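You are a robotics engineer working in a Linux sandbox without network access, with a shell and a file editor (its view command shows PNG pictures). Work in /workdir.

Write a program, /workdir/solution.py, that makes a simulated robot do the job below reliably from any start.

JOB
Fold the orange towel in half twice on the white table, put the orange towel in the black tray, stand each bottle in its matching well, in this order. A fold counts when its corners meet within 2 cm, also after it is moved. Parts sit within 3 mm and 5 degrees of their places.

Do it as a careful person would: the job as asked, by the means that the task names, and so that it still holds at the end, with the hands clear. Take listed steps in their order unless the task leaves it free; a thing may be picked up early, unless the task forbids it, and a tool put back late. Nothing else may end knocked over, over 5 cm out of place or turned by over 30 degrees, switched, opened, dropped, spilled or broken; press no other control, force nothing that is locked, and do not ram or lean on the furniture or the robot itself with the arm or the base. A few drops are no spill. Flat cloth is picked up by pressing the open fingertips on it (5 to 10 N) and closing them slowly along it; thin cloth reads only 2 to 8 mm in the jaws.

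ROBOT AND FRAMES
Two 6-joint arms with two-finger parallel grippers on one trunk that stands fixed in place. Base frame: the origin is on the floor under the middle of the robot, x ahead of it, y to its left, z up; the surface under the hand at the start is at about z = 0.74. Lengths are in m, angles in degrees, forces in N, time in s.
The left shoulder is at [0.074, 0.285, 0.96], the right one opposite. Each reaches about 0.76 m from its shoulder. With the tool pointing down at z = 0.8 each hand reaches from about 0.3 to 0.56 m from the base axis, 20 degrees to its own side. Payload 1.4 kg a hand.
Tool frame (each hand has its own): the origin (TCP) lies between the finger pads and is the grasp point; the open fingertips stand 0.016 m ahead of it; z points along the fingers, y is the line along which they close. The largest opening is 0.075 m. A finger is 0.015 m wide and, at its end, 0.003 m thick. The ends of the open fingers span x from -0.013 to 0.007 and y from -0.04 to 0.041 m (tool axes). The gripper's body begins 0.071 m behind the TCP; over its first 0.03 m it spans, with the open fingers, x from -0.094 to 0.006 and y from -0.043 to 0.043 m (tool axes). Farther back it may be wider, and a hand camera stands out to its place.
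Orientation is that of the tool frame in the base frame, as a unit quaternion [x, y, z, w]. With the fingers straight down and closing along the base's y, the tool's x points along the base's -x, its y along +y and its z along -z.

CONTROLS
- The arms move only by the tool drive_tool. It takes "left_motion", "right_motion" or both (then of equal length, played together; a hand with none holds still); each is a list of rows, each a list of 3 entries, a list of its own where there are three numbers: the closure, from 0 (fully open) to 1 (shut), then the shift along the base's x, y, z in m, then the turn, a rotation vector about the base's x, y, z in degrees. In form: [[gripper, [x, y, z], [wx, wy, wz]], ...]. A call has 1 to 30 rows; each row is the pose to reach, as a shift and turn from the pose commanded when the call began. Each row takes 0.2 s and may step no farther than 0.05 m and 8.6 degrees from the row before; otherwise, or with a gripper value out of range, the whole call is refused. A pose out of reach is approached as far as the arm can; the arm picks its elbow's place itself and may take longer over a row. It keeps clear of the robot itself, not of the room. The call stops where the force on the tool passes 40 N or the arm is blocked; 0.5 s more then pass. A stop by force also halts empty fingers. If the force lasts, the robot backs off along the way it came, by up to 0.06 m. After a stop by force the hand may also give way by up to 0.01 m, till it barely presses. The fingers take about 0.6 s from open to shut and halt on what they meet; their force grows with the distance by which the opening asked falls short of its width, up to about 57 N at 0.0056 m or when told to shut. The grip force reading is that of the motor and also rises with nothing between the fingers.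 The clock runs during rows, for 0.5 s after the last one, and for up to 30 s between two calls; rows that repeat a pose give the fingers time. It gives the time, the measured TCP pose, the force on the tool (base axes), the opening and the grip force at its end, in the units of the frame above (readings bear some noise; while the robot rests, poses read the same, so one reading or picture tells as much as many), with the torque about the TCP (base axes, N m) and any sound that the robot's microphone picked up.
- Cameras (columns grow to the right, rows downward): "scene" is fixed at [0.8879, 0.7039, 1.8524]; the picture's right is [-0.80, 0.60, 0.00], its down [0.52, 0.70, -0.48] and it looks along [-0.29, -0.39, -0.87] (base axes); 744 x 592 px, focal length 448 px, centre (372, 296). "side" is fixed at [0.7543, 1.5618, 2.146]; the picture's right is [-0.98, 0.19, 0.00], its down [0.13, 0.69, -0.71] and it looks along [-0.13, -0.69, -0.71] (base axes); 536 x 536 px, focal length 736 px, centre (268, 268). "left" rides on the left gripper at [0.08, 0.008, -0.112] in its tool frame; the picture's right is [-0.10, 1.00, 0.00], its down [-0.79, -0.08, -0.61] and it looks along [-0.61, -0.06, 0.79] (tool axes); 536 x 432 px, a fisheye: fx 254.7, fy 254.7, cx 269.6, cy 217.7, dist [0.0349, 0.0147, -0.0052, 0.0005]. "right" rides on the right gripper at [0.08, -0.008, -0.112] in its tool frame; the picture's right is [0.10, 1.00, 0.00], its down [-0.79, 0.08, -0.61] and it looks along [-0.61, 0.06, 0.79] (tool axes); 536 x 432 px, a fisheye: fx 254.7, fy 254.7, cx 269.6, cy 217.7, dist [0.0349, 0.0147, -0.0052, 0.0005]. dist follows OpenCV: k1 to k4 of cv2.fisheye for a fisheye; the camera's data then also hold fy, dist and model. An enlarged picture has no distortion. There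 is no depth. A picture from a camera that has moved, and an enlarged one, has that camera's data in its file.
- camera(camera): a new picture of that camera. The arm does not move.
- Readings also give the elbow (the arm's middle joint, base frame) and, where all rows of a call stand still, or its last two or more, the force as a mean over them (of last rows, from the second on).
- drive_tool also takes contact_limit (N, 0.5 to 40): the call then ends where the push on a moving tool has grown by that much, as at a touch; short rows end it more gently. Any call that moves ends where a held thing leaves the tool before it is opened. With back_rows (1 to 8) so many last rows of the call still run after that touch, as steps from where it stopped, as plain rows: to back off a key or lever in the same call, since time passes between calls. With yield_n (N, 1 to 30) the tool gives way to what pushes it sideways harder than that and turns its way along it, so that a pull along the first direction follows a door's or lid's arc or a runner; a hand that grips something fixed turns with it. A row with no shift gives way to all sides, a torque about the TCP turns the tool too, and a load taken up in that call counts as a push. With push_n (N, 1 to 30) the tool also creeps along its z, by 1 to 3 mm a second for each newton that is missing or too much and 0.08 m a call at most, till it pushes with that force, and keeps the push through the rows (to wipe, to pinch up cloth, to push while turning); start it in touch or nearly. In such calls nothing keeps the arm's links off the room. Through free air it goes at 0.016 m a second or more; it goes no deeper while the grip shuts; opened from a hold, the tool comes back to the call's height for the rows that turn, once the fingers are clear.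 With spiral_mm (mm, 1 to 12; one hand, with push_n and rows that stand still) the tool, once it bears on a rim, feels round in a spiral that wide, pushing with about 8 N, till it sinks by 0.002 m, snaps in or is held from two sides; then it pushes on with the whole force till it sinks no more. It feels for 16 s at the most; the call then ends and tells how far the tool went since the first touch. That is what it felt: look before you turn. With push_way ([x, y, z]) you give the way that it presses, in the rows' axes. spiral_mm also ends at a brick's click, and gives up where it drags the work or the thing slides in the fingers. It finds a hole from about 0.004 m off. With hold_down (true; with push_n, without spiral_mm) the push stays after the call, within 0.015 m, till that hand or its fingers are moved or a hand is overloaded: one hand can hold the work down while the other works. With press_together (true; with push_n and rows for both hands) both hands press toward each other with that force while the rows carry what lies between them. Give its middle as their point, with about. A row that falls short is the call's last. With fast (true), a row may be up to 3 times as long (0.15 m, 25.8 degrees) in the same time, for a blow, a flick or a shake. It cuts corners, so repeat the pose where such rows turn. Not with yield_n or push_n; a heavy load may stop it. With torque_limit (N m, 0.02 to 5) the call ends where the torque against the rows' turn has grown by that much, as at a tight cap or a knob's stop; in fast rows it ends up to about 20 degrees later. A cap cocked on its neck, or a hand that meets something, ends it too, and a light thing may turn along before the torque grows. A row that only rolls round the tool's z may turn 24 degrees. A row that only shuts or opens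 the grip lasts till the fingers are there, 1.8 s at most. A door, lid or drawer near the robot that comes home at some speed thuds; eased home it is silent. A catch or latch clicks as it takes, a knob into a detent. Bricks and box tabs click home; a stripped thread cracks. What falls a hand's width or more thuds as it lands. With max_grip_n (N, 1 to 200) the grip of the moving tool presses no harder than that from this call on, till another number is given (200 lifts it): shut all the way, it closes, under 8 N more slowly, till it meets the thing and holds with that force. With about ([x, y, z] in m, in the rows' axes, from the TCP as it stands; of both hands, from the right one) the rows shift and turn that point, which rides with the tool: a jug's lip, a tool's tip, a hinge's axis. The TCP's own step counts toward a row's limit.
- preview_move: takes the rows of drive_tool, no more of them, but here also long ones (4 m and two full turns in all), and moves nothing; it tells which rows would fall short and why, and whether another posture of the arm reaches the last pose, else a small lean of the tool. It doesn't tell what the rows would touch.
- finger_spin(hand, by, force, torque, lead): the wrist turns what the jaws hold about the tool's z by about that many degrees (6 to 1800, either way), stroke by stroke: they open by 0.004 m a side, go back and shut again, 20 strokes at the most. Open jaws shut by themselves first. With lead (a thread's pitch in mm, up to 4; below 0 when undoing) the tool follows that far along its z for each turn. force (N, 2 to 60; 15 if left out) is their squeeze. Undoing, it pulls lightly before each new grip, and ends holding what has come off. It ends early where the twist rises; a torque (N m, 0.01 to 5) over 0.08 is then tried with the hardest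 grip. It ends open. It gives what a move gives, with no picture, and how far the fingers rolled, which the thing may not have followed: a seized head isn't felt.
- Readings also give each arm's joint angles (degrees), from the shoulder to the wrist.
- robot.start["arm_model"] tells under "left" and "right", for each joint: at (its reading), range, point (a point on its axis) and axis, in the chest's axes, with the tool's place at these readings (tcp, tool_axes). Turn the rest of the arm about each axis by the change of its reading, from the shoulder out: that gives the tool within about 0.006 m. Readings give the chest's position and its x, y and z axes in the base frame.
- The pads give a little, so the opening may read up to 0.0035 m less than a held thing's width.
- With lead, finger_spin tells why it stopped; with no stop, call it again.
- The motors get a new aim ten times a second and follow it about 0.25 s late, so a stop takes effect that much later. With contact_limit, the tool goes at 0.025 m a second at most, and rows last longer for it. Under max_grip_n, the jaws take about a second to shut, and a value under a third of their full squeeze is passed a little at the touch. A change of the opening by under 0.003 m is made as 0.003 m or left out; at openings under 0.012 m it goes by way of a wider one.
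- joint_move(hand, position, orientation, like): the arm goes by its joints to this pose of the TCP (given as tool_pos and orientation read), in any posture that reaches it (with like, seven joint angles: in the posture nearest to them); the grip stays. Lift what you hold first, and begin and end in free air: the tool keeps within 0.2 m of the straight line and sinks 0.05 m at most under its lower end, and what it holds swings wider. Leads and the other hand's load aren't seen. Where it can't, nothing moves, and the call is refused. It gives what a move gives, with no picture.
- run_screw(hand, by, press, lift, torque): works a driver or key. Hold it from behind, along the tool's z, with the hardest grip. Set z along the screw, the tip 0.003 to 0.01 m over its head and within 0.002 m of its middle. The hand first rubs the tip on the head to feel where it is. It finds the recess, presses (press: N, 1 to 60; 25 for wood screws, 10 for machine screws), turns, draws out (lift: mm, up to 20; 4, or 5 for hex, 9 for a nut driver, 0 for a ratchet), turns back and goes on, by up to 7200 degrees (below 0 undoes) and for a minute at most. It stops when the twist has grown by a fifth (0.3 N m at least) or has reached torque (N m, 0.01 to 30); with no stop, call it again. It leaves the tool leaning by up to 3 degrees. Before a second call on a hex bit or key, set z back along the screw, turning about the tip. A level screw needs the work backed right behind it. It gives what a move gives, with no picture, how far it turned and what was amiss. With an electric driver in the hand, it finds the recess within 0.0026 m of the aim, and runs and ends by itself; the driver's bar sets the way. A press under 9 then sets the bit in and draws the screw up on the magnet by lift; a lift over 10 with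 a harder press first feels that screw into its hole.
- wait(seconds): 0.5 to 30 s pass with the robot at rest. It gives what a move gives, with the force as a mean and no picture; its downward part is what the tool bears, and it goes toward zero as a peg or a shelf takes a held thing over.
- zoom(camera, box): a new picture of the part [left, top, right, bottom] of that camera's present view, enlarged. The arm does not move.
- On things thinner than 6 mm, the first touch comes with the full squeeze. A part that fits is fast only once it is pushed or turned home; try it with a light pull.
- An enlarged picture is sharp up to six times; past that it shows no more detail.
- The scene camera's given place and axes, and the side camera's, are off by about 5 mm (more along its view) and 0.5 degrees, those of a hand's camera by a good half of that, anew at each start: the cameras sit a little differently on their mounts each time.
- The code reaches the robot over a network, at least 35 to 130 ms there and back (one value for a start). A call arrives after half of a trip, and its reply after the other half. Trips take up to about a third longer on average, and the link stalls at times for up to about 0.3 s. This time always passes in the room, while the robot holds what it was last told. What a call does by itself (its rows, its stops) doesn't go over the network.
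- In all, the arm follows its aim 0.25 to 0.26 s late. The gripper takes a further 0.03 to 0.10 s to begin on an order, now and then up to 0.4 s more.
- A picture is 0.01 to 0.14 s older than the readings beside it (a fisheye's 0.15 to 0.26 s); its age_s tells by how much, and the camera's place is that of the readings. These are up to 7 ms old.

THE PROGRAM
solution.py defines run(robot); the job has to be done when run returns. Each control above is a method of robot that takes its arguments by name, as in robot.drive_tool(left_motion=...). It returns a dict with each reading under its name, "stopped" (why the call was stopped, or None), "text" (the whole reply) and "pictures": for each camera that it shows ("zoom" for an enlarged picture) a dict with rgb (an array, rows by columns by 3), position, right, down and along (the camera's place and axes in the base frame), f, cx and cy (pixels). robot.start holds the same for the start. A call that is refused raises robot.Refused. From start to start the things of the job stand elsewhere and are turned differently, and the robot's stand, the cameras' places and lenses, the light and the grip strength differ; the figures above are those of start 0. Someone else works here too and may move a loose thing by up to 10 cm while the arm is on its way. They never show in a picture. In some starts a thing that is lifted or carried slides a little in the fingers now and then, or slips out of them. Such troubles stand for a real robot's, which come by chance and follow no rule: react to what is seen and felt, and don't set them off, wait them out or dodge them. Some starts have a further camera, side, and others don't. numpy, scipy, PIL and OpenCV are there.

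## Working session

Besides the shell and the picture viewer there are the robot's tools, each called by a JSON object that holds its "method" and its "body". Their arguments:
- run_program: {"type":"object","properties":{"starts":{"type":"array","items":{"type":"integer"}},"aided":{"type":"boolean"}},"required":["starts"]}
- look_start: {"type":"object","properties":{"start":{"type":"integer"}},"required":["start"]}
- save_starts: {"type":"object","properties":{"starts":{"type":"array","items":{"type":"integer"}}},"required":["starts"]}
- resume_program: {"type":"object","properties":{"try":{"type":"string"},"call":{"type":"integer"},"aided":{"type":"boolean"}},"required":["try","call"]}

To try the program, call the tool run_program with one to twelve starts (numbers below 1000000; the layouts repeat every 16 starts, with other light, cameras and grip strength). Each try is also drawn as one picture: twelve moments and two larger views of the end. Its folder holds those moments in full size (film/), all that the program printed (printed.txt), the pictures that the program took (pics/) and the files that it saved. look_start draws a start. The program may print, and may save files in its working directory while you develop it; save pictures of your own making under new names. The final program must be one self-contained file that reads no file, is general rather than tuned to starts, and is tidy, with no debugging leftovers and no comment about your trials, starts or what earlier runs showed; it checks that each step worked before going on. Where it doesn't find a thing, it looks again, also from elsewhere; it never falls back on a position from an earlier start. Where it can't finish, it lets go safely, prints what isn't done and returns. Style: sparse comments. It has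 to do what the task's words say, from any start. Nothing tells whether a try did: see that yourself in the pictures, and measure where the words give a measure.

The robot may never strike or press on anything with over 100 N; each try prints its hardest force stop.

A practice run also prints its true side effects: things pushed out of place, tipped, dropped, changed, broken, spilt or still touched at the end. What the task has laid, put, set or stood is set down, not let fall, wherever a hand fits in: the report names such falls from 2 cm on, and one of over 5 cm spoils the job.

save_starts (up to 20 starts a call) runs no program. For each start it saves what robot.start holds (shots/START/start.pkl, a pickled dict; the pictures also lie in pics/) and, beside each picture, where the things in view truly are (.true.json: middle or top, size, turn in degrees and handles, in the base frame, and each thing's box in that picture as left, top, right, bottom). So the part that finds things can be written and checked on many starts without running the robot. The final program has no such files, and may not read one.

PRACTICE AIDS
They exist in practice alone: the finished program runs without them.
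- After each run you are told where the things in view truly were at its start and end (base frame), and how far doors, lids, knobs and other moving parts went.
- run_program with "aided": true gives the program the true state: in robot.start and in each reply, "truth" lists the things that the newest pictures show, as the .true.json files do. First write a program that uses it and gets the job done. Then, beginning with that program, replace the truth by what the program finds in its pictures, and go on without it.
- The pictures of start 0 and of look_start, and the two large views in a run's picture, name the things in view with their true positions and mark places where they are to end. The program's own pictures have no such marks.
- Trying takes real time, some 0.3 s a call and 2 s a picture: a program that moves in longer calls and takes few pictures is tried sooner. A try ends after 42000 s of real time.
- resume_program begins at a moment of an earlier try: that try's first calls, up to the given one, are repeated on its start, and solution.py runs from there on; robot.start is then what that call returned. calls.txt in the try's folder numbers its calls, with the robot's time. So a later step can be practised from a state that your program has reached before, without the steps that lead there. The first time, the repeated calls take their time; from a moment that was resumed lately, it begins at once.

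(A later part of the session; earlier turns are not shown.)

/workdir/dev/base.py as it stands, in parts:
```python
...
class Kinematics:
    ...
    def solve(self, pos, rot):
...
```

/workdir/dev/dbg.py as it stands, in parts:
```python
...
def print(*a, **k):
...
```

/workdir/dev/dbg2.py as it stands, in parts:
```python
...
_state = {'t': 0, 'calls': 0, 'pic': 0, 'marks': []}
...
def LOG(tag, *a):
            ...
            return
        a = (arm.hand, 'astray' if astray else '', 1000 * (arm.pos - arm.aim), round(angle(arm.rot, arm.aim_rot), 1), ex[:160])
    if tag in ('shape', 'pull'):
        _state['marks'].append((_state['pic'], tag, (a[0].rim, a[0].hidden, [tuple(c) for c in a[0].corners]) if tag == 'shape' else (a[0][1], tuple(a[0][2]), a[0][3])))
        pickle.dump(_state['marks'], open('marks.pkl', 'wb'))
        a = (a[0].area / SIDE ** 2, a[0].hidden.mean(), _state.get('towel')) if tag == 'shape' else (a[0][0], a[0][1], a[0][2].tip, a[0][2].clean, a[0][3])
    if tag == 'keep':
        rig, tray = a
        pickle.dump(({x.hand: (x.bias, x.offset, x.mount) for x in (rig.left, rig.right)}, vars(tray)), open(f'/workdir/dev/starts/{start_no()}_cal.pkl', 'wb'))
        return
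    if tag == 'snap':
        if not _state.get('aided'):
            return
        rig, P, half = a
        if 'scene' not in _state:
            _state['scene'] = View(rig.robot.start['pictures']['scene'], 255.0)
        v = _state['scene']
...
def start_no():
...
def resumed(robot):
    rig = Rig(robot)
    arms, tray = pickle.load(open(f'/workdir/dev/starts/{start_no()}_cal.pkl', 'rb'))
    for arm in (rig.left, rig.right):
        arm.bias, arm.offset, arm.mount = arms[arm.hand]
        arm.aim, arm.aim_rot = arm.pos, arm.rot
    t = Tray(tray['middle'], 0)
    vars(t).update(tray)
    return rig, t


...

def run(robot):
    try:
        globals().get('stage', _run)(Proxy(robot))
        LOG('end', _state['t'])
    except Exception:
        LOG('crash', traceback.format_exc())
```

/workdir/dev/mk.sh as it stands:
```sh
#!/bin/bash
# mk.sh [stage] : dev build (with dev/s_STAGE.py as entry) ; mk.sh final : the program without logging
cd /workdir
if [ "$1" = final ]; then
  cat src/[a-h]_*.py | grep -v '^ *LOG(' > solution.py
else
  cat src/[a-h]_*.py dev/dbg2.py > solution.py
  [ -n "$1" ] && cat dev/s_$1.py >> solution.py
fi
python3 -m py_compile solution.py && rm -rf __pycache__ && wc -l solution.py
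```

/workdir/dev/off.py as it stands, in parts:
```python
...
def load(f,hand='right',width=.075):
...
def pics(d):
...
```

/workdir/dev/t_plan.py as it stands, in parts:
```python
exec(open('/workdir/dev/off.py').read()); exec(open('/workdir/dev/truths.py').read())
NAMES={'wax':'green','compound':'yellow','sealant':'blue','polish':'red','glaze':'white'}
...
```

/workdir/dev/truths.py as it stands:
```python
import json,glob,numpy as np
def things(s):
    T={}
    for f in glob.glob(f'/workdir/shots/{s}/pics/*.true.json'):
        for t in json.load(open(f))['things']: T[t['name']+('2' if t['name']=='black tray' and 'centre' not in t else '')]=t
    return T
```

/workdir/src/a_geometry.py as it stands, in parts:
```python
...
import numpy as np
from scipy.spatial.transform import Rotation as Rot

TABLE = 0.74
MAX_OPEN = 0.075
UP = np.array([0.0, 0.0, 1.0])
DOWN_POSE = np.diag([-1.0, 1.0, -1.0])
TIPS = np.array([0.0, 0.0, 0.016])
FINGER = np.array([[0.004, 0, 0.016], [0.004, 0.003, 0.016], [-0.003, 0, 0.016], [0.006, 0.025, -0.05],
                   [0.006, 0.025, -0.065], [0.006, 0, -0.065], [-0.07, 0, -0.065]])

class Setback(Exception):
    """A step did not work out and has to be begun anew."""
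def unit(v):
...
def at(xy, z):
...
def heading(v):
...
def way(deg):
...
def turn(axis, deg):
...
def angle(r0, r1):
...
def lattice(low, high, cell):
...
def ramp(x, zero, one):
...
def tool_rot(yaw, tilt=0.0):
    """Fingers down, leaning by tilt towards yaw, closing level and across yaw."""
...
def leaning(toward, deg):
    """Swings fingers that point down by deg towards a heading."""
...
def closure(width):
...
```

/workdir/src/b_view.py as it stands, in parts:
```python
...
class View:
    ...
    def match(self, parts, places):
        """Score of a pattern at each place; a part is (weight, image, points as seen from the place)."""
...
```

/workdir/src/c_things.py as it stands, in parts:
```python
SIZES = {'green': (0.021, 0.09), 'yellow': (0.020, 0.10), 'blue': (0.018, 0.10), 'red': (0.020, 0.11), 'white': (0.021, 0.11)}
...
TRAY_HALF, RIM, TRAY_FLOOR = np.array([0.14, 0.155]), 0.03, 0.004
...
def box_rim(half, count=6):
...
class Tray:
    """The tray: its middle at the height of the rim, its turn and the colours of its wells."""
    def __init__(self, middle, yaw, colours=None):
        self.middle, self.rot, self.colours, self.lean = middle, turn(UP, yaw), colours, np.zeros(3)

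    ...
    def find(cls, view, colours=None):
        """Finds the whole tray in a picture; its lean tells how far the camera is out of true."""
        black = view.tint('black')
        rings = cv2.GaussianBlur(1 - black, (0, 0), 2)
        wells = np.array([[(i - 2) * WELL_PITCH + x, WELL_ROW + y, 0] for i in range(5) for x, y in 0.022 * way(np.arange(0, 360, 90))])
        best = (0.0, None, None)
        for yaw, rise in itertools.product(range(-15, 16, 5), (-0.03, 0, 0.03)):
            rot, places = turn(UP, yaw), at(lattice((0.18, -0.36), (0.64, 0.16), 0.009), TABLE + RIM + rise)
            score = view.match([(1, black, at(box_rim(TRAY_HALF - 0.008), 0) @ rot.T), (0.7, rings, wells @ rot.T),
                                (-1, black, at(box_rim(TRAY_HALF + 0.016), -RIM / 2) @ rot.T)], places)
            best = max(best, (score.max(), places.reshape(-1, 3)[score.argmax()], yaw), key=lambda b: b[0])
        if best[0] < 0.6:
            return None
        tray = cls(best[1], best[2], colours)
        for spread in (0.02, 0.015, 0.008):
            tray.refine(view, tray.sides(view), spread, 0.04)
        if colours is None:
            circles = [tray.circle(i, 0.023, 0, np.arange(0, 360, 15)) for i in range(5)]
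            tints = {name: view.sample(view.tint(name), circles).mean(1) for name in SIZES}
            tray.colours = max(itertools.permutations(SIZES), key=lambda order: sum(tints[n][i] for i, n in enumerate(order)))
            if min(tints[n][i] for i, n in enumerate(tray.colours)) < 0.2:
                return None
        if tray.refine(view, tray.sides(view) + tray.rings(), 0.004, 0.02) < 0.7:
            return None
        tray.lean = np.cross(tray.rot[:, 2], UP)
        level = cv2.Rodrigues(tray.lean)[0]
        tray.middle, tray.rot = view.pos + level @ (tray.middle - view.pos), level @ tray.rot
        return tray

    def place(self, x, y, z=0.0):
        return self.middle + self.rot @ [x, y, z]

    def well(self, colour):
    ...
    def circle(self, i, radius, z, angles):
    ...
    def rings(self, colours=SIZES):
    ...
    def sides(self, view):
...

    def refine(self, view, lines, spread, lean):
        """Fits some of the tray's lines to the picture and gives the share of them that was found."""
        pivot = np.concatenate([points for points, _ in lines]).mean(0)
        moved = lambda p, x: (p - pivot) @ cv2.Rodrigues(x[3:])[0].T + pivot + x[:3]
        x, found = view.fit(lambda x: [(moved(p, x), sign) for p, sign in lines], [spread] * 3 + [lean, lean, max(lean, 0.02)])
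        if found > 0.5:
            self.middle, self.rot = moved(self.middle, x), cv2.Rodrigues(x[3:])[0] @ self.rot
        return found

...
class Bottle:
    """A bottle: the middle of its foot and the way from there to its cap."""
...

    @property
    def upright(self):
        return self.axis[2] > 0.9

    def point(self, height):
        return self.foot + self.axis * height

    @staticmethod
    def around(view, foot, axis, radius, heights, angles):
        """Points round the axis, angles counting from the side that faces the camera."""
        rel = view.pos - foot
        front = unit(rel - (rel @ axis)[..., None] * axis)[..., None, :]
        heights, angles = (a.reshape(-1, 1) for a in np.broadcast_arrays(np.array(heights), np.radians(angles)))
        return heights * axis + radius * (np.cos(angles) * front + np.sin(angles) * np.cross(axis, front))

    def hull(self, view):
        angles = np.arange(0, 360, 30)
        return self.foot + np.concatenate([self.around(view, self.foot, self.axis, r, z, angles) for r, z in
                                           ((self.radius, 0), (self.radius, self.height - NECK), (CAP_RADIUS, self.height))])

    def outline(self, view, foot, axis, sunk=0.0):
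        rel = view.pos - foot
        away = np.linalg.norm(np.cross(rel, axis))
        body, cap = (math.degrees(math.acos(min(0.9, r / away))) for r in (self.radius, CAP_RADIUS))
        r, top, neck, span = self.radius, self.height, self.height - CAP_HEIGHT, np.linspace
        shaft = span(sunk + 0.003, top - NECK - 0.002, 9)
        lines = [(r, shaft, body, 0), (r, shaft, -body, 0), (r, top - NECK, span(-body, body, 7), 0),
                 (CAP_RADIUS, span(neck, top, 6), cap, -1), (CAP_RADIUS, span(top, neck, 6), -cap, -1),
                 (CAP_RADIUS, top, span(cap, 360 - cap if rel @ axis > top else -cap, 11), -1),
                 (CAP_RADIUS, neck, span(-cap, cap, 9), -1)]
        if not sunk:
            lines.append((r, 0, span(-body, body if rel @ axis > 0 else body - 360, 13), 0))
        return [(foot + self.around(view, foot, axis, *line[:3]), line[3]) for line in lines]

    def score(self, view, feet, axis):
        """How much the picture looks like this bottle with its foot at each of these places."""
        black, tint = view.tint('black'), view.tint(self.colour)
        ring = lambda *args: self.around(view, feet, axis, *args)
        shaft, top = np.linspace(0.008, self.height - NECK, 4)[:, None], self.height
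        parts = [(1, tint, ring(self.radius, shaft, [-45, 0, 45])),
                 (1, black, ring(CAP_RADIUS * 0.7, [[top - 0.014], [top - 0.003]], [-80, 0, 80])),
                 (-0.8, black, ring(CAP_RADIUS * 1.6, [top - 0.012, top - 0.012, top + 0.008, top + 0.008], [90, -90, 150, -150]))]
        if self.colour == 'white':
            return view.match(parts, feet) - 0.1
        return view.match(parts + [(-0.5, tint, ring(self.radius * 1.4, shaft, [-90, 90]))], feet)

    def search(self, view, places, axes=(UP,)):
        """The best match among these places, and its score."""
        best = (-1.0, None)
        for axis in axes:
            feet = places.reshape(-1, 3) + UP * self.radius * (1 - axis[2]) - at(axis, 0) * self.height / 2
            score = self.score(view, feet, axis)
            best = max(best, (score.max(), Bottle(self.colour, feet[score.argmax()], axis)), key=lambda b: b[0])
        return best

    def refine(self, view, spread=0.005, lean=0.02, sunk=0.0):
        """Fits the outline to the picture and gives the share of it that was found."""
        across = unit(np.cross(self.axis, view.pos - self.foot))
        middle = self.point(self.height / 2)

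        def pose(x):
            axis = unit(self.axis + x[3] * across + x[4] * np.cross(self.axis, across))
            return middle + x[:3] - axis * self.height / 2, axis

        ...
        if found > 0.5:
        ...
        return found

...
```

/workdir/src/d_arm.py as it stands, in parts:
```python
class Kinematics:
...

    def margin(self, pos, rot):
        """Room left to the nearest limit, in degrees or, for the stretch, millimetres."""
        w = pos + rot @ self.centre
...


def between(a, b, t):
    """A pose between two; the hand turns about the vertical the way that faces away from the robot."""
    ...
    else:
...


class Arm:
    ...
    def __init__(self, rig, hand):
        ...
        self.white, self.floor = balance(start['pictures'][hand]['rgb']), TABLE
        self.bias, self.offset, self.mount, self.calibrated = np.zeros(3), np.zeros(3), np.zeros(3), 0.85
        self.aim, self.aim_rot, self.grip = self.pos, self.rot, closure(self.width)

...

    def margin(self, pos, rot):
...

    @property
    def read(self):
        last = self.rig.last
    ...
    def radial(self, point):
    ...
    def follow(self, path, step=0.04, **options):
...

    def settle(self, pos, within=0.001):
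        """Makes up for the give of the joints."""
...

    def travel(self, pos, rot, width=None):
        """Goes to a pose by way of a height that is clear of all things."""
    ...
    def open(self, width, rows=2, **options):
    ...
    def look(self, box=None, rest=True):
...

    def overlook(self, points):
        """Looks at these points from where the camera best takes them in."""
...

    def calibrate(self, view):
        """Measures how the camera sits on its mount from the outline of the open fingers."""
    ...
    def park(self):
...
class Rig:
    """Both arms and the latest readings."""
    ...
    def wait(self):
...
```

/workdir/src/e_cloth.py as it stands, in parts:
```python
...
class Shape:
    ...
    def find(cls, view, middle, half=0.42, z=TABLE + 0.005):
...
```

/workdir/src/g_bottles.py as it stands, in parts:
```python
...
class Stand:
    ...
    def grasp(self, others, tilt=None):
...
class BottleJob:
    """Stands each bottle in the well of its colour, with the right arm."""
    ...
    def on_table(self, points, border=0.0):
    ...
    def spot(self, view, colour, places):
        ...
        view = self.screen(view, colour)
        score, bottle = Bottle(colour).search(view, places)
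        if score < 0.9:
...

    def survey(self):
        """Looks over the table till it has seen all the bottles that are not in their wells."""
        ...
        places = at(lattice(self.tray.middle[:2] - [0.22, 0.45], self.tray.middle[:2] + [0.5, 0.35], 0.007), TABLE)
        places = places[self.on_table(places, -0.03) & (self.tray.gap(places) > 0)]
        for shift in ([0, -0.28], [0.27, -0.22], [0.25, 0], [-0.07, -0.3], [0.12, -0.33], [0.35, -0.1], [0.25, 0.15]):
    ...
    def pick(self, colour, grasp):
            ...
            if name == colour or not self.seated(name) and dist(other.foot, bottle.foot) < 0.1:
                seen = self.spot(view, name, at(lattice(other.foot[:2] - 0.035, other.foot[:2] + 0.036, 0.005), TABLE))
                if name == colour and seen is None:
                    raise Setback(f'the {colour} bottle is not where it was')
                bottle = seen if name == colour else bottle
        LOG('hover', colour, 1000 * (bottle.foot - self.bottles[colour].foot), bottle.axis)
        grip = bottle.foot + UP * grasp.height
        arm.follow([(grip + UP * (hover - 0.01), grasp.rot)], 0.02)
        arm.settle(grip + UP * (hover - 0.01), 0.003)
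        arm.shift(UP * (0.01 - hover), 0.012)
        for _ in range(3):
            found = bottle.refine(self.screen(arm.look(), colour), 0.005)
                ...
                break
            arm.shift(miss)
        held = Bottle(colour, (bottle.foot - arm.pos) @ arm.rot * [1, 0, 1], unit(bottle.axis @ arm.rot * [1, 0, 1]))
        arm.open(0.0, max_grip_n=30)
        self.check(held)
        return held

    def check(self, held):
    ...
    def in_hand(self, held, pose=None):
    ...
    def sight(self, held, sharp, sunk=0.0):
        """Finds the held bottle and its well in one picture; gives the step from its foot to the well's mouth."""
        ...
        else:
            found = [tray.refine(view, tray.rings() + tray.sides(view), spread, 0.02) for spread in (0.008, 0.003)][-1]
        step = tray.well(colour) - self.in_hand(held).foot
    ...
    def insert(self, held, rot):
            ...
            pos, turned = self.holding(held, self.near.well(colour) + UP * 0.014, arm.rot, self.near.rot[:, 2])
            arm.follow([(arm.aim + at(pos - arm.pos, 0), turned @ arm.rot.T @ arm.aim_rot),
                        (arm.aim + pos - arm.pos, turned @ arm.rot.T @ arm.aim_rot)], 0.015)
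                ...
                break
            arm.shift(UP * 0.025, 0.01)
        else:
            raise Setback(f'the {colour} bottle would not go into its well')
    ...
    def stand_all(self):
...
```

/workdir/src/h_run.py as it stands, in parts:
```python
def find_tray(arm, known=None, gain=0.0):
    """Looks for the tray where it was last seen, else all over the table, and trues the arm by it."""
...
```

```bash
cd /workdir && cat > dev/s_kin.py <<'E'


def stage(robot):
    rig = Rig(robot)
    rig.left.park()
    tray = Tray.find(rig.right.overlook(at(np.array([.4, -.1]) + box_rim(TRAY_HALF + .03, 3), TABLE)))
    rng, data = np.random.default_rng(start_no()), []
    for arm, n in ((rig.right, 22), (rig.left, 12)):
        while n:
            pos = at(tray.middle[:2] + rng.uniform([-.22, -.25], [.12, .28]), rng.uniform(.915, 1.12))
            rot = leaning(rng.uniform(0, 360), rng.uniform(0, 25)) @ tool_rot(arm.radial(pos) + rng.uniform(-80, 80), rng.uniform(-5, 45))
            rays = unit((at(tray.middle[:2] + box_rim(TRAY_HALF, 3), .76) - pos) @ rot - [0.08, 0, -0.112])
            ahead = np.degrees(np.arctan2(-rays[:, 0], rays[:, 2]))
            if pos[0] < .22 or arm.margin(pos, rot) < 12 or ((ahead > -9) & (ahead < 34) & (np.abs(rays[:, 1]) < .7)).mean() < .66:
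                continue
            arm.travel(pos, rot)
            arm.look()
            data.append((_state['pic'], arm.hand, rig.last[arm.hand + '_joint angles'], arm.read, arm.mount, arm.force))
            n -= 1
        arm.park()
    pickle.dump(data, open('kin.pkl', 'wb'))
E
dev/mk.sh kin
```

```text
1603 solution.py
```

{"method": "run_program", "body": {"starts": [0,14,4]}}

```text
start 0: the program ran to its end; ended at 130 s after 108 calls; force stops 0; side effects: none; picture: runs/040_start0/film.png
truly, at the start (base frame, m): orange towel middle [0.423, 0.229, 0.76], its own corners [[0.398, 0.278, 0.743], [0.293, 0.218, 0.743], [0.557, 0.095, 0.746], [0.434, 0.325, 0.747]], 35% lying open; white table top [0.55, 0.065, 0.74], turned -90.0 degrees; black tray top [0.37, -0.158, 0.744], turned -90.0 degrees; glaze bottle middle [0.266, -0.332, 0.795], turned 4.0 degrees; polish bottle middle [0.383, -0.345, 0.795], turned -53.0 degrees; sealant bottle middle [0.661, -0.224, 0.79], turned -32.0 degrees; compound bottle middle [0.274, -0.435, 0.79], turned 103.0 degrees; wax bottle middle [0.682, -0.352, 0.785], turned -171.0 degrees; black tray middle [0.37, -0.125, 0.755], turned -90.0 degrees
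truly, at the end (base frame, m): orange towel middle [0.423, 0.229, 0.76], its own corners [[0.398, 0.278, 0.743], [0.293, 0.218, 0.743], [0.557, 0.095, 0.746], [0.434, 0.325, 0.747]], 35% lying open; white table top [0.55, 0.065, 0.74], turned -90.0 degrees; black tray top [0.37, -0.158, 0.744], turned -90.0 degrees; glaze bottle middle [0.266, -0.332, 0.795], turned 4.0 degrees; polish bottle middle [0.383, -0.345, 0.795], turned -53.0 degrees; sealant bottle middle [0.661, -0.224, 0.79], turned -32.0 degrees; compound bottle middle [0.274, -0.435, 0.79], turned 103.0 degrees; wax bottle middle [0.682, -0.352, 0.785], turned -171.0 degrees; black tray middle [0.37, -0.125, 0.755], turned -90.0 degrees

start 14: the program ran to its end; ended at 128 s after 108 calls; force stops 0; side effects: none; picture: runs/040_start14/film.png
truly, at the start (base frame, m): orange towel middle [0.505, 0.301, 0.761], its own corners [[0.462, 0.36, 0.743], [0.394, 0.252, 0.743], [0.676, 0.253, 0.745], [0.519, 0.42, 0.744]], 30% lying open; white table top [0.65, 0.115, 0.74], turned -90.0 degrees; black tray top [0.47, -0.108, 0.744], turned -90.0 degrees; glaze bottle middle [0.437, -0.388, 0.795], turned -154.0 degrees; polish bottle middle [0.514, -0.387, 0.795], turned -126.0 degrees; sealant bottle middle [0.534, -0.306, 0.79], turned -42.0 degrees; compound bottle middle [0.339, -0.334, 0.79], turned 60.0 degrees; wax bottle middle [0.788, -0.207, 0.785], turned 98.0 degrees; black tray middle [0.47, -0.075, 0.755], turned -90.0 degrees
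truly, at the end (base frame, m): orange towel middle [0.505, 0.301, 0.761], its own corners [[0.462, 0.36, 0.743], [0.394, 0.252, 0.743], [0.676, 0.253, 0.745], [0.519, 0.42, 0.744]], 30% lying open; white table top [0.65, 0.115, 0.74], turned -90.0 degrees; black tray top [0.47, -0.108, 0.744], turned -90.0 degrees; glaze bottle middle [0.437, -0.388, 0.795], turned -154.0 degrees; polish bottle middle [0.514, -0.387, 0.795], turned -126.0 degrees; sealant bottle middle [0.534, -0.306, 0.79], turned -42.0 degrees; compound bottle middle [0.339, -0.334, 0.79], turned 60.0 degrees; wax bottle middle [0.788, -0.207, 0.785], turned 98.0 degrees

start 4: the program ran to its end; ended at 133 s after 108 calls; force stops 0; side effects: none; picture: runs/040_start4/film.png
truly, at the start (base frame, m): orange towel middle [0.543, 0.241, 0.76], its own corners [[0.516, 0.29, 0.743], [0.416, 0.228, 0.743], [0.679, 0.142, 0.745], [0.58, 0.362, 0.744]], 34% lying open; white table top [0.65, 0.015, 0.74], turned -90.0 degrees; black tray top [0.47, -0.208, 0.744], turned -90.0 degrees; glaze bottle middle [0.37, -0.38, 0.795], turned -150.0 degrees; polish bottle middle [0.534, -0.501, 0.795], turned -34.0 degrees; sealant bottle middle [0.709, -0.353, 0.79], turned -66.0 degrees; compound bottle middle [0.383, -0.514, 0.79], turned -171.0 degrees; wax bottle middle [0.491, -0.424, 0.785], turned 53.0 degrees; black tray middle [0.47, -0.175, 0.755], turned -90.0 degrees
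truly, at the end (base frame, m): orange towel middle [0.543, 0.241, 0.76], its own corners [[0.516, 0.29, 0.743], [0.416, 0.228, 0.743], [0.679, 0.142, 0.745], [0.58, 0.362, 0.744]], 34% lying open; white table top [0.65, 0.015, 0.74], turned -90.0 degrees; black tray top [0.47, -0.208, 0.744], turned -90.0 degrees; glaze bottle middle [0.37, -0.38, 0.795], turned -150.0 degrees; polish bottle middle [0.534, -0.501, 0.795], turned -34.0 degrees; sealant bottle middle [0.709, -0.353, 0.79], turned -66.0 degrees; compound bottle middle [0.383, -0.514, 0.79], turned -171.0 degrees; wax bottle middle [0.491, -0.424, 0.785], turned 53.0 degrees; black tray middle [0.47, -0.175, 0.755], turned -90.0 degrees
```

```bash
cd /workdir && cat > dev/t_kin2.py <<'E'
exec(open('/workdir/dev/off.py').read()); exec(open('/workdir/dev/truths.py').read())
out={}
for s in (0,14,4):
    P=pics(f'040:{s}'); data=pickle.load(open(f'/workdir/runs/040_start{s}/kin.pkl','rb'))
    true=at(things(s)['black tray']['centre'],.77); rows=[]
    for n,hand,q,(pos,rot),mount,force in data:
        v=load(P[n],hand); v.pos=v.pos+rot@mount
        t=Tray.find(v,tuple(SIZES))
        if t is None: print(s,n,'none'); continue
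        L=cv2.Rodrigues(t.lean)[0]          # levelled: world' = v.pos + L (p - v.pos)
        F=t.rot.T@L                          # rotation read -> true
        cam=true+t.rot.T@(v.pos-t.middle)
        rows.append((hand,np.array(q),pos,rot,cam+F@(pos-v.pos),F@rot,v.pos,cam,force))
    out[s]=rows
pickle.dump(out,open('/tmp/kin.pkl','wb'))
E
python3 dev/t_kin2.py; cat > dev/t_kin3.py <<'E'
exec(open('/workdir/dev/off.py').read())
from scipy.optimize import least_squares
D=pickle.load(open('/tmp/kin.pkl','rb'))
J=[0,1,3,4,5,6]
def chain(model,chest,q):
    R,t=np.eye(3),np.zeros(3); axes=[];pts=[]
    for j in J:
        a,p=np.array(model['axis'][j]),np.array(model['point'][j])+chest
        axes.append(R@a); pts.append(R@p+t)
        Q=turn(a,q[j]-model['at'][j]); t=t+R@(p-Q@p); R=R@Q
    return np.array(axes),np.array(pts),R@(np.array(model['tcp'])+chest)+t,R@np.array(model['tool_axes']).T
for s,rows in D.items():
    st=pickle.load(open(f'/workdir/shots/{s}/start.pkl','rb'))
    for hand in ('right','left'):
        R=[r for r in rows if r[0]==hand]; E=[];Q=[]
        for _,q,pos,rot,tp,tr,vp,cam,f in R:
            ax,pt,p,r=chain(st['arm_model'][hand],np.array(st['chest position']),q)
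            Jm=np.concatenate([np.cross(ax,pos-pt).T,ax.T])
            e=np.concatenate([tp-pos,Rot.from_matrix(tr@rot.T).as_rotvec()])
            E.append(np.degrees(np.linalg.solve(Jm,e))); Q.append(q[J])
        E=np.array(E);Q=np.array(Q)
        print(s,hand,len(E),'mean',E.mean(0).round(2),'sd',E.std(0).round(2))
        if s==0 and hand=='right':
            for q,e in zip(Q,E): print('   ',q.round(0),e.round(1))
E
python3 dev/t_kin3.py
```

```text
0 34 none
4 26 none
0 right 22 mean [-0.17 -0.   -0.52  0.3  -1.95 -3.87] sd [0.82 0.75 0.87 0.62 0.61 0.8 ]
    [  3. -10. 131.  30.  65. -70.] [-0.5 -0.5  0.1 -0.  -2.1 -4.1]
    [ 21.   2.  98.  72.  93. -65.] [ 0.2 -0.5  0.1 -0.1 -1.6 -3.1]
    [ 38. -27. 123.  61.  84. -20.] [ 0.1  0.3 -0.9  0.7 -1.6 -3.7]
    [  7.   3.  98.  67.  74. -57.] [-0.2 -0.6  0.2 -0.3 -1.9 -3.7]
    [ 57.   9.  94.  75. 118.  52.] [ 0.3  1.1 -0.8  0.7 -1.8 -2.7]
    [ 57. -22. 112.  66. 106.  -5.] [-1.2  1.1 -2.   1.4 -3.2 -5.2]
    [ 14.  10.  87.  69.  91. -49.] [ 0.1 -0.6  0.3 -0.3 -1.7 -3.5]
    [-32. -29. 113.  73.  67. -44.] [-0.8 -0.2 -1.4  0.7 -2.5 -4.5]
    [ 24. -21. 115.  57.  95.  17.] [ 0.7  1.1 -1.7  0.9 -1.3 -3.7]
    [ 32.  -9. 101.  66.  96. -14.] [-1.1  1.1 -1.7  1.  -2.8 -4.9]
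    [ 16. -12. 107.  63.  92.  40.] [ 1.7 -0.2 -0.9  0.8 -0.4 -2.5]
    [-11. -12. 121.  74.  61. -82.] [-1.5 -0.6 -0.  -0.1 -2.4 -5.3]
    [ 14.  10. 100.  56.  85. -10.] [-0.6 -0.8  1.  -0.9 -2.2 -4. ]
    [-26. -10. 117.  58.  56. -50.] [-1.  -0.  -1.2  0.8 -2.4 -4.6]
    [ 25.   3. 104.  56.  75. -27.] [-1.1 -0.1  0.3 -0.3 -2.6 -4.6]
    [ 20. -20. 123.  63.  76. -38.] [ 0.7 -1.4  0.7 -0.5 -1.3 -2.7]
    [ 10.  -6. 120.  46.  74. -48.] [-0.3 -0.4  0.2 -0.3 -2.  -4. ]
    [ 18. -24. 140.  35.  82. -43.] [-0.1 -0.5 -0.1  0.2 -1.5 -4. ]
    [ 42.  18.  93.  62. 113.  58.] [-0.8  0.2 -0.2  0.  -2.7 -4.4]
    [ -8.  -7. 108.  66.  67. -45.] [-0.4 -0.3 -0.7  0.3 -2.1 -4.1]
    [ 48. -24. 106.  72. 108.  33.] [ 1.2  1.7 -2.1  1.5 -1.3 -2.9]
    [ 26.  -2.  98.  74. 103.  63.] [ 0.8  0.  -0.6  0.5 -1.5 -3. ]
0 left 11 mean [ 0.48 -1.99  1.64 -0.67  0.14 -1.43] sd [0.75 0.47 0.98 1.05 0.54 0.65]
14 right 22 mean [ 1.51 -2.2   0.66 -1.09  0.86 -3.55] sd [0.9  1.3  1.61 1.29 0.91 1.01]
14 left 12 mean [ 0.92 -2.3   2.04 -0.59  0.81  1.86] sd [0.94 0.98 1.73 1.27 0.58 0.95]
4 right 22 mean [ 0.55 -1.6  -1.01  2.06  0.57  2.97] sd [1.66 1.27 1.24 1.15 1.   1.63]
4 left 11 mean [-0.29  0.36  0.21  0.9   1.63  0.46] sd [0.39 0.52 1.01 0.87 0.37 0.32]
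```

```bash
cd /workdir && cat > dev/t_kin4.py <<'E'
exec(open('/workdir/dev/t_kin3.py').read().split('for s,rows')[0]); exec(open('/workdir/dev/truths.py').read())
for s,rows in D.items():
    st=pickle.load(open(f'/workdir/shots/{s}/start.pkl','rb')); true=at(things(s)['black tray']['centre'],.77)
    for hand in ('right','left'):
        R=[r for r in rows if r[0]==hand]; A=[];B=[];G=[]
        for _,q,pos,rot,tp,tr,vp,cam,f in R:
            ax,pt,p,r=chain(st['arm_model'][hand],np.array(st['chest position']),q)
            F=tr@rot.T; seen=vp+F.T@(true-cam)
            Jm=np.concatenate([np.cross(ax,seen-pt).T,ax.T])
            masses=[(1.0,(pt[1]+pt[2])/2,2),(0.8,(pt[2]+pt[3])/2,3),(0.4,pt[4],5),(0.8,pos+rot@[-.03,0,-.1],6)]
            tq=np.array([sum(m*np.cross(c-pt[j],[0,0,-9.8])@ax[j] for m,c,k in masses if k>j) for j in range(6)])
            A.append(Jm); G.append(Jm*tq); B.append(np.concatenate([true-seen,Rot.from_matrix(F).as_rotvec()]))
        A,B,G=map(np.array,(A,B,G)); W=np.array([1/.003]*3+[1/.008]*2+[1/.004])
        def fit(M,prior,name):
            X=(M*W[:,None]).reshape(-1,M.shape[-1]); y=(B*W).ravel()
            x=np.linalg.solve(X.T@X+np.diag(1/np.array(prior)**2),X.T@y); r=B-M@x
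            print(f'  {name:8s} mm',(1000*np.sqrt((r[:,:3]**2).mean(0))).round(1),'deg',np.degrees(np.sqrt((r[:,3:]**2).mean(0))).round(2),'x',np.degrees(x).round(1))
            return r
        print(s,hand,'raw sd mm',(1000*B[:,:3].std(0)).round(1),'deg',np.degrees(B[:,3:].std(0)).round(2))
        r=fit(A,[.04]*6,'offsets')
        r=fit(np.concatenate([A,G[:,:,1:5]],-1),[.04]*6+[.02]*4,'flex')
        if hand=='right':
            out=np.array([heading(true[:2]-[.06,-.3])]); print('    tangential',(1000*r[:,:2]@way(out[0]+90)).round(0)); print('    dq1       ',np.diff([0]+[x[1][0] for x in R]).round(0))
E
python3 dev/t_kin4.py
```

```text
0 right raw sd mm [5.7 3.9 4.8] deg [0.95 1.75 0.47]
  offsets  mm [1.9 1.6 1.8] deg [0.47 0.44 0.25] x [-0.9  0.  -0.5  0.2 -2.4 -4.5]
  flex     mm [1.6 1.5 1.6] deg [0.48 0.41 0.24] x [-0.8 -0.3 -0.5 -0.1 -2.4 -4.5  0.1  0.   0.7  0.6]
    tangential [ 1. -0. -1.  1.  1.  1.  1. -2.  1.  0.  3. -1.  0. -2.  0.  1.  1. -0.  1.  0.  4.  3.]
    dq1        [  3.  18.  17. -31.  50.   0. -44. -46.  56.   7. -16. -27.  25. -40.  51.  -5. -10.   8.  24. -50.  56. -22.]
0 left raw sd mm [4.5 3.3 2.7] deg [0.6  0.53 0.2 ]
  offsets  mm [3.5 2.  2.8] deg [0.31 0.24 0.16] x [ 0.3 -1.8  1.4 -0.8 -0.1 -1.6]
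  flex     mm [2.6 1.5 1.6] deg [0.31 0.29 0.16] x [ 0.3 -2.6 -0.  -1.1  0.  -1.6  0.1  0.3  0.7  1.2]
14 right raw sd mm [8.4 9.8 5. ] deg [0.96 1.27 0.39]
  offsets  mm [4.6 3.4 4.8] deg [0.67 0.77 0.43] x [ 0.9 -1.9  0.8 -1.6  0.3 -4.1]
  flex     mm [4.1 3.  3.6] deg [0.6  0.65 0.4 ] x [ 0.9 -3.3 -1.5 -1.6  0.3 -4.1  0.2  0.6 -0.   3.4]
    tangential [-4.  3.  1.  4.  4. -3.  3. -5.  1.  2. -2.  2. 10.  1. -7.  5. -1. -0.  4.  3.  2.  2.]
    dq1        [ -3.  39. -16.  43. -44.  -5.  35. -54.  53. -11. -29.  17.  23. -40. -11.  43. -32. -14.  32.   2.  11. -18.]
14 left raw sd mm [2.9 4.6 2.8] deg [0.28 0.18 0.2 ]
  offsets  mm [3.4 2.9 4.2] deg [0.39 0.41 0.19] x [ 0.4 -1.8  1.2 -0.5  0.3  1.4]
  flex     mm [2.5 2.8 2.3] deg [0.38 0.36 0.21] x [ 0.6 -3.3  0.6 -0.7  0.5  1.6  0.2  0.2  0.1  0.8]
4 right raw sd mm [5.9 5.1 5.1] deg [0.64 0.6  0.36]
  offsets  mm [4.  4.1 4.1] deg [0.62 0.43 0.26] x [ 0.1 -1.5 -1.   1.5  0.1  2.8]
  flex     mm [3.7 3.4 3.6] deg [0.66 0.44 0.26] x [ 0.2 -2.2 -0.7  1.2  0.   2.8  0.1 -0.1  0.8  1.2]
    tangential [ 3. -1. -3. -1. -1. -2. -0.  2.  0.  5.  4.  1. -2.  6.  0.  4.  8. -1. -0. -2. -3.  3.]
    dq1        [ 26. -68.  60. -28.  -3. -25.  37.  14.   3.  34. -22. -40. -12.  63. -59.  68.  -2. -58.  15. -43.  41.  48.]
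4 left raw sd mm [2.9 3.5 3.2] deg [0.41 0.64 0.26]
  offsets  mm [1.9 2.1 1. ] deg [0.33 0.22 0.14] x [-0.2  0.3  0.2  1.   1.6  0.5]
  flex     mm [1.9 2.  1.1] deg [0.3  0.2  0.14] x [-0.2  0.1  0.5  1.2  1.6  0.5  0.  -0.  -0.4 -0.3]
```

```bash
cd /workdir && python3 - <<'E'
p='src/d_arm.py'; s=open(p).read()
a=s.index("    def margin(self, pos, rot):\n        \"\"\"Room left"); b=s.index("def between")
s=s[:a]+'''    def angles(self, pos, rot):
        """The six joints' angles for a pose, in radians, and how far the arm could still stretch."""
        w = pos + rot @ self.centre
        swing = math.atan2(w[1] - self.base[1], w[0] - self.base[0])
        c, s = math.cos(swing), math.sin(swing)
        x, y, z = (np.array([[c, s, 0], [-s, c, 0], [0, 0, 1]]) @ rot).T
        pitch = math.atan2(z[0], z[2]) % (2 * math.pi)
        out = math.hypot(w[0] - self.base[0], w[1] - self.base[1]) - self.offset - self.wrist * math.sin(pitch)
        up = w[2] - self.height - self.wrist * math.cos(pitch)
        span = math.hypot(out, up)
        bend = math.acos(max(-1, min(1, (span ** 2 - self.upper ** 2 - self.fore ** 2) / (2 * self.upper * self.fore))))
        shoulder = math.atan2(out, up) - math.atan2(self.fore * math.sin(bend), self.upper + self.fore * math.cos(bend))
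        roll = -math.atan2(*(v[0] * math.cos(pitch) - v[2] * math.sin(pitch) for v in (y, x)))
        side = -math.atan2(z[1], math.hypot(z[0], z[2]))
        return np.array([swing, shoulder, bend, pitch - shoulder - bend, side, roll]), self.upper + self.fore - span

    def pose(self, angles):
        links, slopes = np.array([self.upper, self.fore, self.wrist]), np.cumsum(angles[1:4])
        swing = cv2.Rodrigues(UP * angles[0])[0]
        rot = swing
        for axis in ([0, slopes[2], 0.0], [angles[4], 0, 0.0], [0.0, 0, angles[5]]):
            rot = rot @ cv2.Rodrigues(np.array(axis))[0]
        w = swing @ [self.offset + links @ np.sin(slopes), 0, self.height + links @ np.cos(slopes)]
        return w + [*self.base, 0] - rot @ self.centre, rot

    def offset_pose(self, pos, rot, offsets):
        """The pose that results when the joints stand off by so much."""
        angles = self.angles(pos, rot)[0]
        moved, turned = self.pose(angles + offsets)
        return pos + moved - self.pose(angles)[0], turned

    def margin(self, pos, rot, offsets):
        """Room left to the nearest limit, in degrees or, for the stretch, millimetres."""
        angles, stretch = self.angles(pos, rot)
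        swing, shoulder, bend, wrist, side, roll = np.degrees(angles - offsets)
        return min(1000 * stretch, 170 - bend - self.kink, 88 - abs(wrist - self.kink), 88 - abs(side), 124 - abs(roll),
                   118 - shoulder, shoulder + 60, 120 - abs(swing))


'''+s[b:]
a=s.index("        self.bias, self.offset, self.mount"); b=s.index("    @property\n    def read")
s=s[:a]+'''        self.offsets, self.mount, self.calibrated = np.zeros(6), np.zeros(3), 0.85
        self.aim, self.aim_rot, self.grip = self.pos, self.rot, closure(self.width)

    def true(self, pos, rot, sign=1):
        """A pose as read with the joints' offsets taken out or, with sign -1, the other way round."""
        return self.kin.offset_pose(pos, rot, sign * self.offsets)

    def correct(self, offsets):
        aim = self.true(self.aim, self.aim_rot, -1)
        self.offsets = offsets
        self.aim, self.aim_rot = self.true(*aim)

    def margin(self, pos, rot):
        return self.kin.margin(pos, rot, self.offsets)

'''+s[b:]
a=s.index("    def overlook(self"); b=s.index("    def calibrate")
s=s[:a]+'''    @staticmethod
    def coverage(points, pos, rot):
        """The share of these points that the camera sees past the fingers from a pose."""
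        rays = unit((points - pos) @ rot - CAMERA)
        ahead = np.degrees(np.arctan2(-rays[:, 0], rays[:, 2]))
        return (ramp(ahead, -10, -4) * ramp(ahead, np.where(np.abs(rays[:, 1]) < 0.17, 48, 32), 26) * (np.abs(rays[:, 1]) < 0.7)).mean()

    def overlook(self, points):
        """Looks at these points from where the camera best takes them in."""
        middle, best = points.mean(0), (-1e9, None)
        for back, z, tilt, spin in itertools.product(np.arange(-0.06, 0.31, 0.03), np.arange(0.93, 1.14, 0.025),
                                                     range(0, 46, 5), (0, -30, 30)):
            out = self.radial(middle)
            pos, rot = at(middle[:2] - back * way(out), z), leaning(out, tilt) @ tool_rot(out + spin)
            if pos[0] < 0.2 or self.margin(pos, rot) < 12:
                continue
            eye = pos + rot @ CAMERA - middle
            slant = math.degrees(math.acos(unit(eye)[2]))
            score = self.coverage(points, pos, rot) - 0.003 * slant - 0.2 * np.linalg.norm(eye) - 0.0003 * abs(spin)
            best = max(best, (score, (pos, rot)), key=lambda b: b[0])
        self.travel(*best[1], MAX_OPEN)
        return self.look()

    def vantages(self, points, count):
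        """Poses that all have these points in view and differ as much as they can."""
        draws, poses = np.random.default_rng(0).uniform(-1, 1, (3000, 6)), []
        for x, y, z, spin, ahead, aside in draws:
            pos = at(points.mean(0)[:2] + [0.17 * x - 0.05, 0.28 * y], 1.01 + 0.08 * z)
            out = self.radial(pos)
            rot = leaning(out, 20 + 25 * ahead) @ leaning(out + 90, 25 * aside) @ tool_rot(out + 70 * spin)
            if pos[0] > 0.23 and self.margin(pos, rot) > 14:
                poses.append((self.coverage(points, pos, rot), pos, rot))
        poses = [pose[1:] for pose in sorted(poses, key=lambda pose: -pose[0])[:40]]
        angles = np.array([self.kin.angles(*pose)[0] for pose in poses]) * [1, 1, 1, 1, 1, 0.3]
        chosen = [0]
        while len(chosen) < count:
            chosen.append(np.linalg.norm(angles[:, None] - angles[chosen], axis=-1).min(1).argmax())
        return [poses[i] for i in chosen]

'''+s[b:]
open(p,'w').write(s)
p='src/a_geometry.py'; s=open(p).read()
s=s.replace("TIPS = np.array([0.0, 0.0, 0.016])\n","TIPS = np.array([0.0, 0.0, 0.016])\nCAMERA = np.array([0.08, 0.0, -0.112])\n")
s=s.replace("from scipy.spatial","from scipy.optimize import least_squares\nfrom scipy.spatial")
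open(p,'w').write(s)
p='src/c_things.py'; s=open(p).read()
s=s.replace("""        self.middle, self.rot, self.colours, self.lean = middle, turn(UP, yaw), colours, np.zeros(3)""","""        self.middle, self.rot, self.colours = middle, turn(UP, yaw), colours""")
s=s.replace('"""Finds the whole tray in a picture; its lean tells how far the camera is out of true."""','"""Finds the whole tray in a picture, leaning by as much as the camera is out of true."""')
a=s.index("        if tray.refine(view, tray.sides(view) + tray.rings(), 0.004"); b=s.index("    def place(self")
s=s[:a]+"        return tray if tray.refine(view, tray.sides(view) + tray.rings(), 0.004, 0.02) > 0.7 else None\n\n"+s[b:]
open(p,'w').write(s)
p='src/h_run.py'; s=open(p).read()
a=s.index("def run(robot)")
s='''def find_tray(arm, known=None):
    """Looks for the tray where it was last seen, else all over the table."""
    middle = known.middle[:2] if known else np.array([0.4, -0.1])
    for shift in ([0, 0], [0, 0.06], [0.08, 0], [-0.08, 0], [0, -0.1], [0.1, 0.1], [-0.08, 0.1]):
        view = arm.overlook(at(middle + shift + box_rim(TRAY_HALF + (0 if known else 0.03), 3), TABLE + RIM / 2))
        tray = Tray.find(view, known and known.colours)
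        if tray:
            return Tray(at(tray.middle, TABLE + RIM), heading(tray.rot[:, 0]), tray.colours)
    raise Setback('the tray is not to be seen')


def true_arms(rig):
    """Finds the offsets of both arms' joints from several views of the tray, and gives the tray."""
    arms, sights = [rig.right, rig.left], []
    rig.left.park()
    tray = find_tray(rig.right)

    def misfit(x):
        level, rows = turn(UP, x[14]), [x[:12] / 0.03, x[14:] / 2]
        for i, read, middle, rot in sights:
            pos, turned = arms[i].kin.offset_pose(*read, x[6 * i:6 * i + 6])
            rows += [(pos + turned @ middle - at(x[12:14], TABLE + RIM)) / 0.003,
                     cv2.Rodrigues(turned @ rot @ level.T)[0].ravel() / [0.01, 0.01, 0.005]]
        return np.concatenate(rows)

    x = np.concatenate([np.zeros(12), tray.middle[:2], [0.0]])
    for i, arm in enumerate(arms):
        for pose in arm.vantages(at(tray.middle[:2] + box_rim(TRAY_HALF, 3), TABLE + RIM), 5):
            arm.travel(*pose, MAX_OPEN)
            seen = Tray.find(arm.look(), tray.colours)
            LOG('tray', arm.hand, seen and 1000 * seen.middle, seen and Rot.from_matrix(seen.rot).as_rotvec(degrees=True))
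            if seen:
                sights.append((i, arm.read, (seen.middle - arm.pos) @ arm.rot, arm.rot.T @ seen.rot))
                x = least_squares(misfit, x, loss='soft_l1', f_scale=2).x
                arm.correct(x[6 * i:6 * i + 6])
        arm.park()
    rig.right.correct(x[:6])
    tray = Tray(at(x[12:14], TABLE + RIM), x[14], tray.colours)
    LOG('offsets', np.degrees(x[:6]), np.degrees(x[6:12]), 1000 * x[12:14], x[14], np.abs(misfit(x)).mean())
    LOG('keep', rig, tray)
    return tray


'''+s[a:]
open(p,'w').write(s)
p='dev/dbg2.py'; s=open(p).read()
s=s.replace("(x.bias, x.offset, x.mount)","(x.offsets, x.mount)").replace("arm.bias, arm.offset, arm.mount = arms","arm.offsets, arm.mount = arms")
open(p,'w').write(s)
E
python3 - <<'E'
exec(open('/workdir/dev/off.py').read())
class R: pass
r=R(); r.start=pickle.load(open(f'/workdir/shots/0/start.pkl','rb')); rig=Rig(r); a=rig.right
print(np.degrees(a.kin.angles(*a.read)[0]), a.read[0]-a.kin.pose(a.kin.angles(*a.read)[0])[0], angle(a.read[1],a.kin.pose(a.kin.angles(*a.read)[0])[1]))
a.correct(np.radians([1,-2,1,2,3,-4])); p=a.true(*a.true(*a.read),-1); print(a.pos-a.read[0],p[0]-a.read[0],angle(p[1],a.read[1]))
for T in ([.32,-.175],[.47,-.175],[.42,-.025]):
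  for arm in (rig.right,rig.left):
    t=time.time(); pts=at(T+box_rim(TRAY_HALF,3),.77); V=arm.vantages(pts,5)
    print(T,arm.hand,f'{time.time()-t:.1f}s',[(round(arm.coverage(pts,*v),2),np.degrees(arm.kin.angles(*v)[0]).round().astype(int).tolist()) for v in V])
E
```

```text
[ 3.9407 13.5063 80.5184 85.7227 -0.327   4.056 ] [-0.  0. -0.] 0.0
[-0.0124 -0.0078  0.0073] [ 0.  0. -0.] 0.0
[0.32, -0.175] right 0.3s [(np.float64(0.82), [-12, -20, 88, 87, -18, -64]), (np.float64(0.65), [62, 6, 77, 81, 27, 61]), (np.float64(0.67), [36, -40, 126, 58, 9, -20]), (np.float64(0.7), [27, -14, 92, 86, -3, 58]), (np.float64(0.64), [-35, -21, 117, 73, -20, -3])]
[0.32, -0.175] left 0.3s [(np.float64(0.98), [-39, -12, 93, 70, 17, 10]), (np.float64(0.85), [-56, -19, 122, 38, -4, 1]), (np.float64(0.81), [-42, 18, 59, 85, 6, -2]), (np.float64(0.85), [-50, -1, 108, 41, 22, 54]), (np.float64(0.79), [-59, 10, 79, 61, -3, -11])]
[0.47, -0.175] right 0.4s [(np.float64(0.98), [20, -27, 97, 83, 15, 23]), (np.float64(0.83), [-7, 12, 59, 84, -18, -63]), (np.float64(0.86), [-30, -27, 101, 87, -38, 12]), (np.float64(0.86), [61, -10, 113, 53, 31, 21]), (np.float64(0.87), [-2, -13, 117, 47, -28, -26])]
[0.47, -0.175] left 0.3s [(np.float64(1.0), [-65, 28, 51, 74, -22, -52]), (np.float64(0.99), [-37, -15, 111, 43, 20, 51]), (np.float64(0.92), [-64, 7, 100, 31, -28, -20]), (np.float64(0.92), [-26, 13, 68, 69, 16, 7]), (np.float64(1.0), [-56, -8, 83, 70, -11, -44])]
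[0.42, -0.025] right 0.3s [(np.float64(1.0), [33, -24, 100, 78, 11, 25]), (np.float64(0.83), [16, 4, 68, 83, -18, -63]), (np.float64(0.94), [7, -23, 115, 50, -25, -56]), (np.float64(0.86), [62, 9, 67, 81, 23, 73]), (np.float64(0.86), [28, -43, 129, 50, -7, 38])]
[0.42, -0.025] left 0.3s [(np.float64(1.0), [-62, -7, 93, 68, -23, -54]), (np.float64(0.93), [11, -39, 117, 75, 30, -1]), (np.float64(0.99), [-33, -44, 135, 48, -4, -24]), (np.float64(0.93), [-23, -2, 89, 73, 23, 53]), (np.float64(0.88), [-24, -33, 100, 77, -9, -3])]
```

```bash
cd /workdir && python3 - <<'E'
p='src/d_arm.py'; s=open(p).read()
a=s.index("    def settle(self"); b=s.index("    def travel(self")
s=s[:a]+'''    def nudge(self, by, turned=np.eye(3), rise=0.02):
        """Corrects the pose by coming at it anew from above and from one side, so that the joints' friction always acts alike."""
        aim, rot = self.aim + by, turned @ self.aim_rot
        aside = 0.012 * np.cross(UP, at(aim[:2] - self.kin.base, 0))
        return self.follow([(aim + UP * rise + aside, rot), (aim + UP * rise * 0.6, rot), (aim, rot)], 0.012)

'''+s[b:]
open(p,'w').write(s)

p='src/c_things.py'; s=open(p).read()
a=s.index("    def search(self"); b=s.index("    def refine(self, view, spread=0.005")
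s=s[:a]+'''    def search(self, view, places, axes=(UP,)):
        """Yields the matches among these places with their scores, the best first."""
        places = places.reshape(-1, 3)
        feet = [places + UP * self.radius * (1 - axis[2]) - at(axis, 0) * self.height / 2 for axis in axes]
        scores = np.array([self.score(view, *pair) for pair in zip(feet, axes)])
        while scores.max() > 0:
            i, j = np.unravel_index(scores.argmax(), scores.shape)
            yield scores[i, j], Bottle(self.colour, feet[i][j], axes[i])
            scores[:, np.linalg.norm(places - places[j], axis=1) < 0.03] = 0

'''+s[b:]
s=s.replace('''    def refine(self, view, lines, spread, lean):''','''    def shift_to(self, view, reach):
        """Moves the tray to where the picture best shows the colours of its wells."""
        shifts = np.concatenate([at(lattice((-reach, -reach), (reach, reach), 0.003), z).reshape(-1, 3) for z in (-0.012, 0, 0.012)])
        angles, parts = np.arange(0, 360, 30), []
        for i, name in enumerate(self.colours):
            tint, radius = view.tint(name), SIZES[name][0]
            parts += [(1, tint, self.circle(i, radius + 0.003, 0, angles)), (-0.5, tint, self.circle(i, radius + 0.012, 0.01, angles))]
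        self.middle = self.middle + shifts[(view.match(parts, shifts) - 2 * np.linalg.norm(shifts, axis=1)).argmax()]

    def refine(self, view, lines, spread, lean):''')
open(p,'w').write(s)

p='src/g_bottles.py'; s=open(p).read()
a=s.index("        score, bottle = Bottle(colour).search"); b=s.index("    def survey(self)")
s=s[:a]+'''        for score, bottle in itertools.islice(Bottle(colour).search(view, places), 5):
            if score < 0.9:
                break
            bottle.refine(view, 0.008)
            found = bottle.refine(view, 0.003)
            LOG('spot', colour, score, found, bottle)
            if found > (0.85 if colour == 'white' else 0.7):
                return bottle
        return None

'''+s[b:]
s=s.replace("self.on_table(places, -0.03)","self.on_table(places, -0.015)")
s=s.replace("lattice(other.foot[:2] - 0.035, other.foot[:2] + 0.036, 0.005)","lattice(other.foot[:2] - 0.04, other.foot[:2] + 0.04, 0.005)")
s=s.replace('''                bottle = seen if name == colour else bottle
''','''                self.bottles[name] = seen or other
''').replace('''        LOG('hover', colour, 1000 * (bottle.foot - self.bottles[colour].foot), bottle.axis)
        grip = bottle.foot + UP * grasp.height
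        arm.follow([(grip + UP * (hover - 0.01), grasp.rot)], 0.02)
        arm.settle(grip + UP * (hover - 0.01), 0.003)
        arm.shift(UP * (0.01 - hover), 0.012)
''','''        LOG('hover', colour, 1000 * (bottle.foot - self.bottles[colour].foot), self.bottles[colour].axis, 1000 * (arm.aim - arm.pos))
        bottle = self.bottles[colour]
        arm.nudge(bottle.foot + UP * grasp.height - arm.pos, grasp.rot @ arm.aim_rot.T, hover)
''').replace("            arm.shift(miss)\n","            arm.nudge(miss)\n")
s=s.replace('''            found = [tray.refine(view, tray.rings() + tray.sides(view), spread, 0.02) for spread in (0.008, 0.003)][-1]''','''            tray.shift_to(view, 0.04)
            found = [tray.refine(view, tray.rings() + tray.sides(view), spread, 0.02) for spread in (0.006, 0.003)][-1]''')
a=s.index("            arm.follow([(arm.aim + at(pos - arm.pos, 0)"); b=s.index("            self.check(held)\n            if sunk")
s=s[:a]+'''            arm.nudge(pos - arm.pos, turned @ arm.rot.T)
            for _ in range(4):
                step = self.sight(held, True)
                if np.linalg.norm(step[:2]) < 0.0015:
                    break
                arm.nudge(step + UP * 0.014)
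            before, step = arm.pos, self.near.well(colour) - self.in_hand(held).foot
            arm.shift(step - UP * 0.012, 0.005)
            self.rig.wait()
            sunk = before[2] - arm.pos[2] + step[2]
            LOG('sunk', sunk, 1000 * (arm.pos - before - step), arm.force)
'''+s[b:]
s=s.replace("            arm.shift(UP * 0.025, 0.01)\n","            arm.shift(UP * 0.026, 0.01)\n")
open(p,'w').write(s)
E
cat > dev/s_bot.py <<'E'


def stage(robot):
    rig = Rig(robot)
    tray = true_arms(rig)
    LOG('stage', 'bottles')
    BottleJob(rig, tray).stand_all()
E
dev/mk.sh bot
```

```text
1651 solution.py
```

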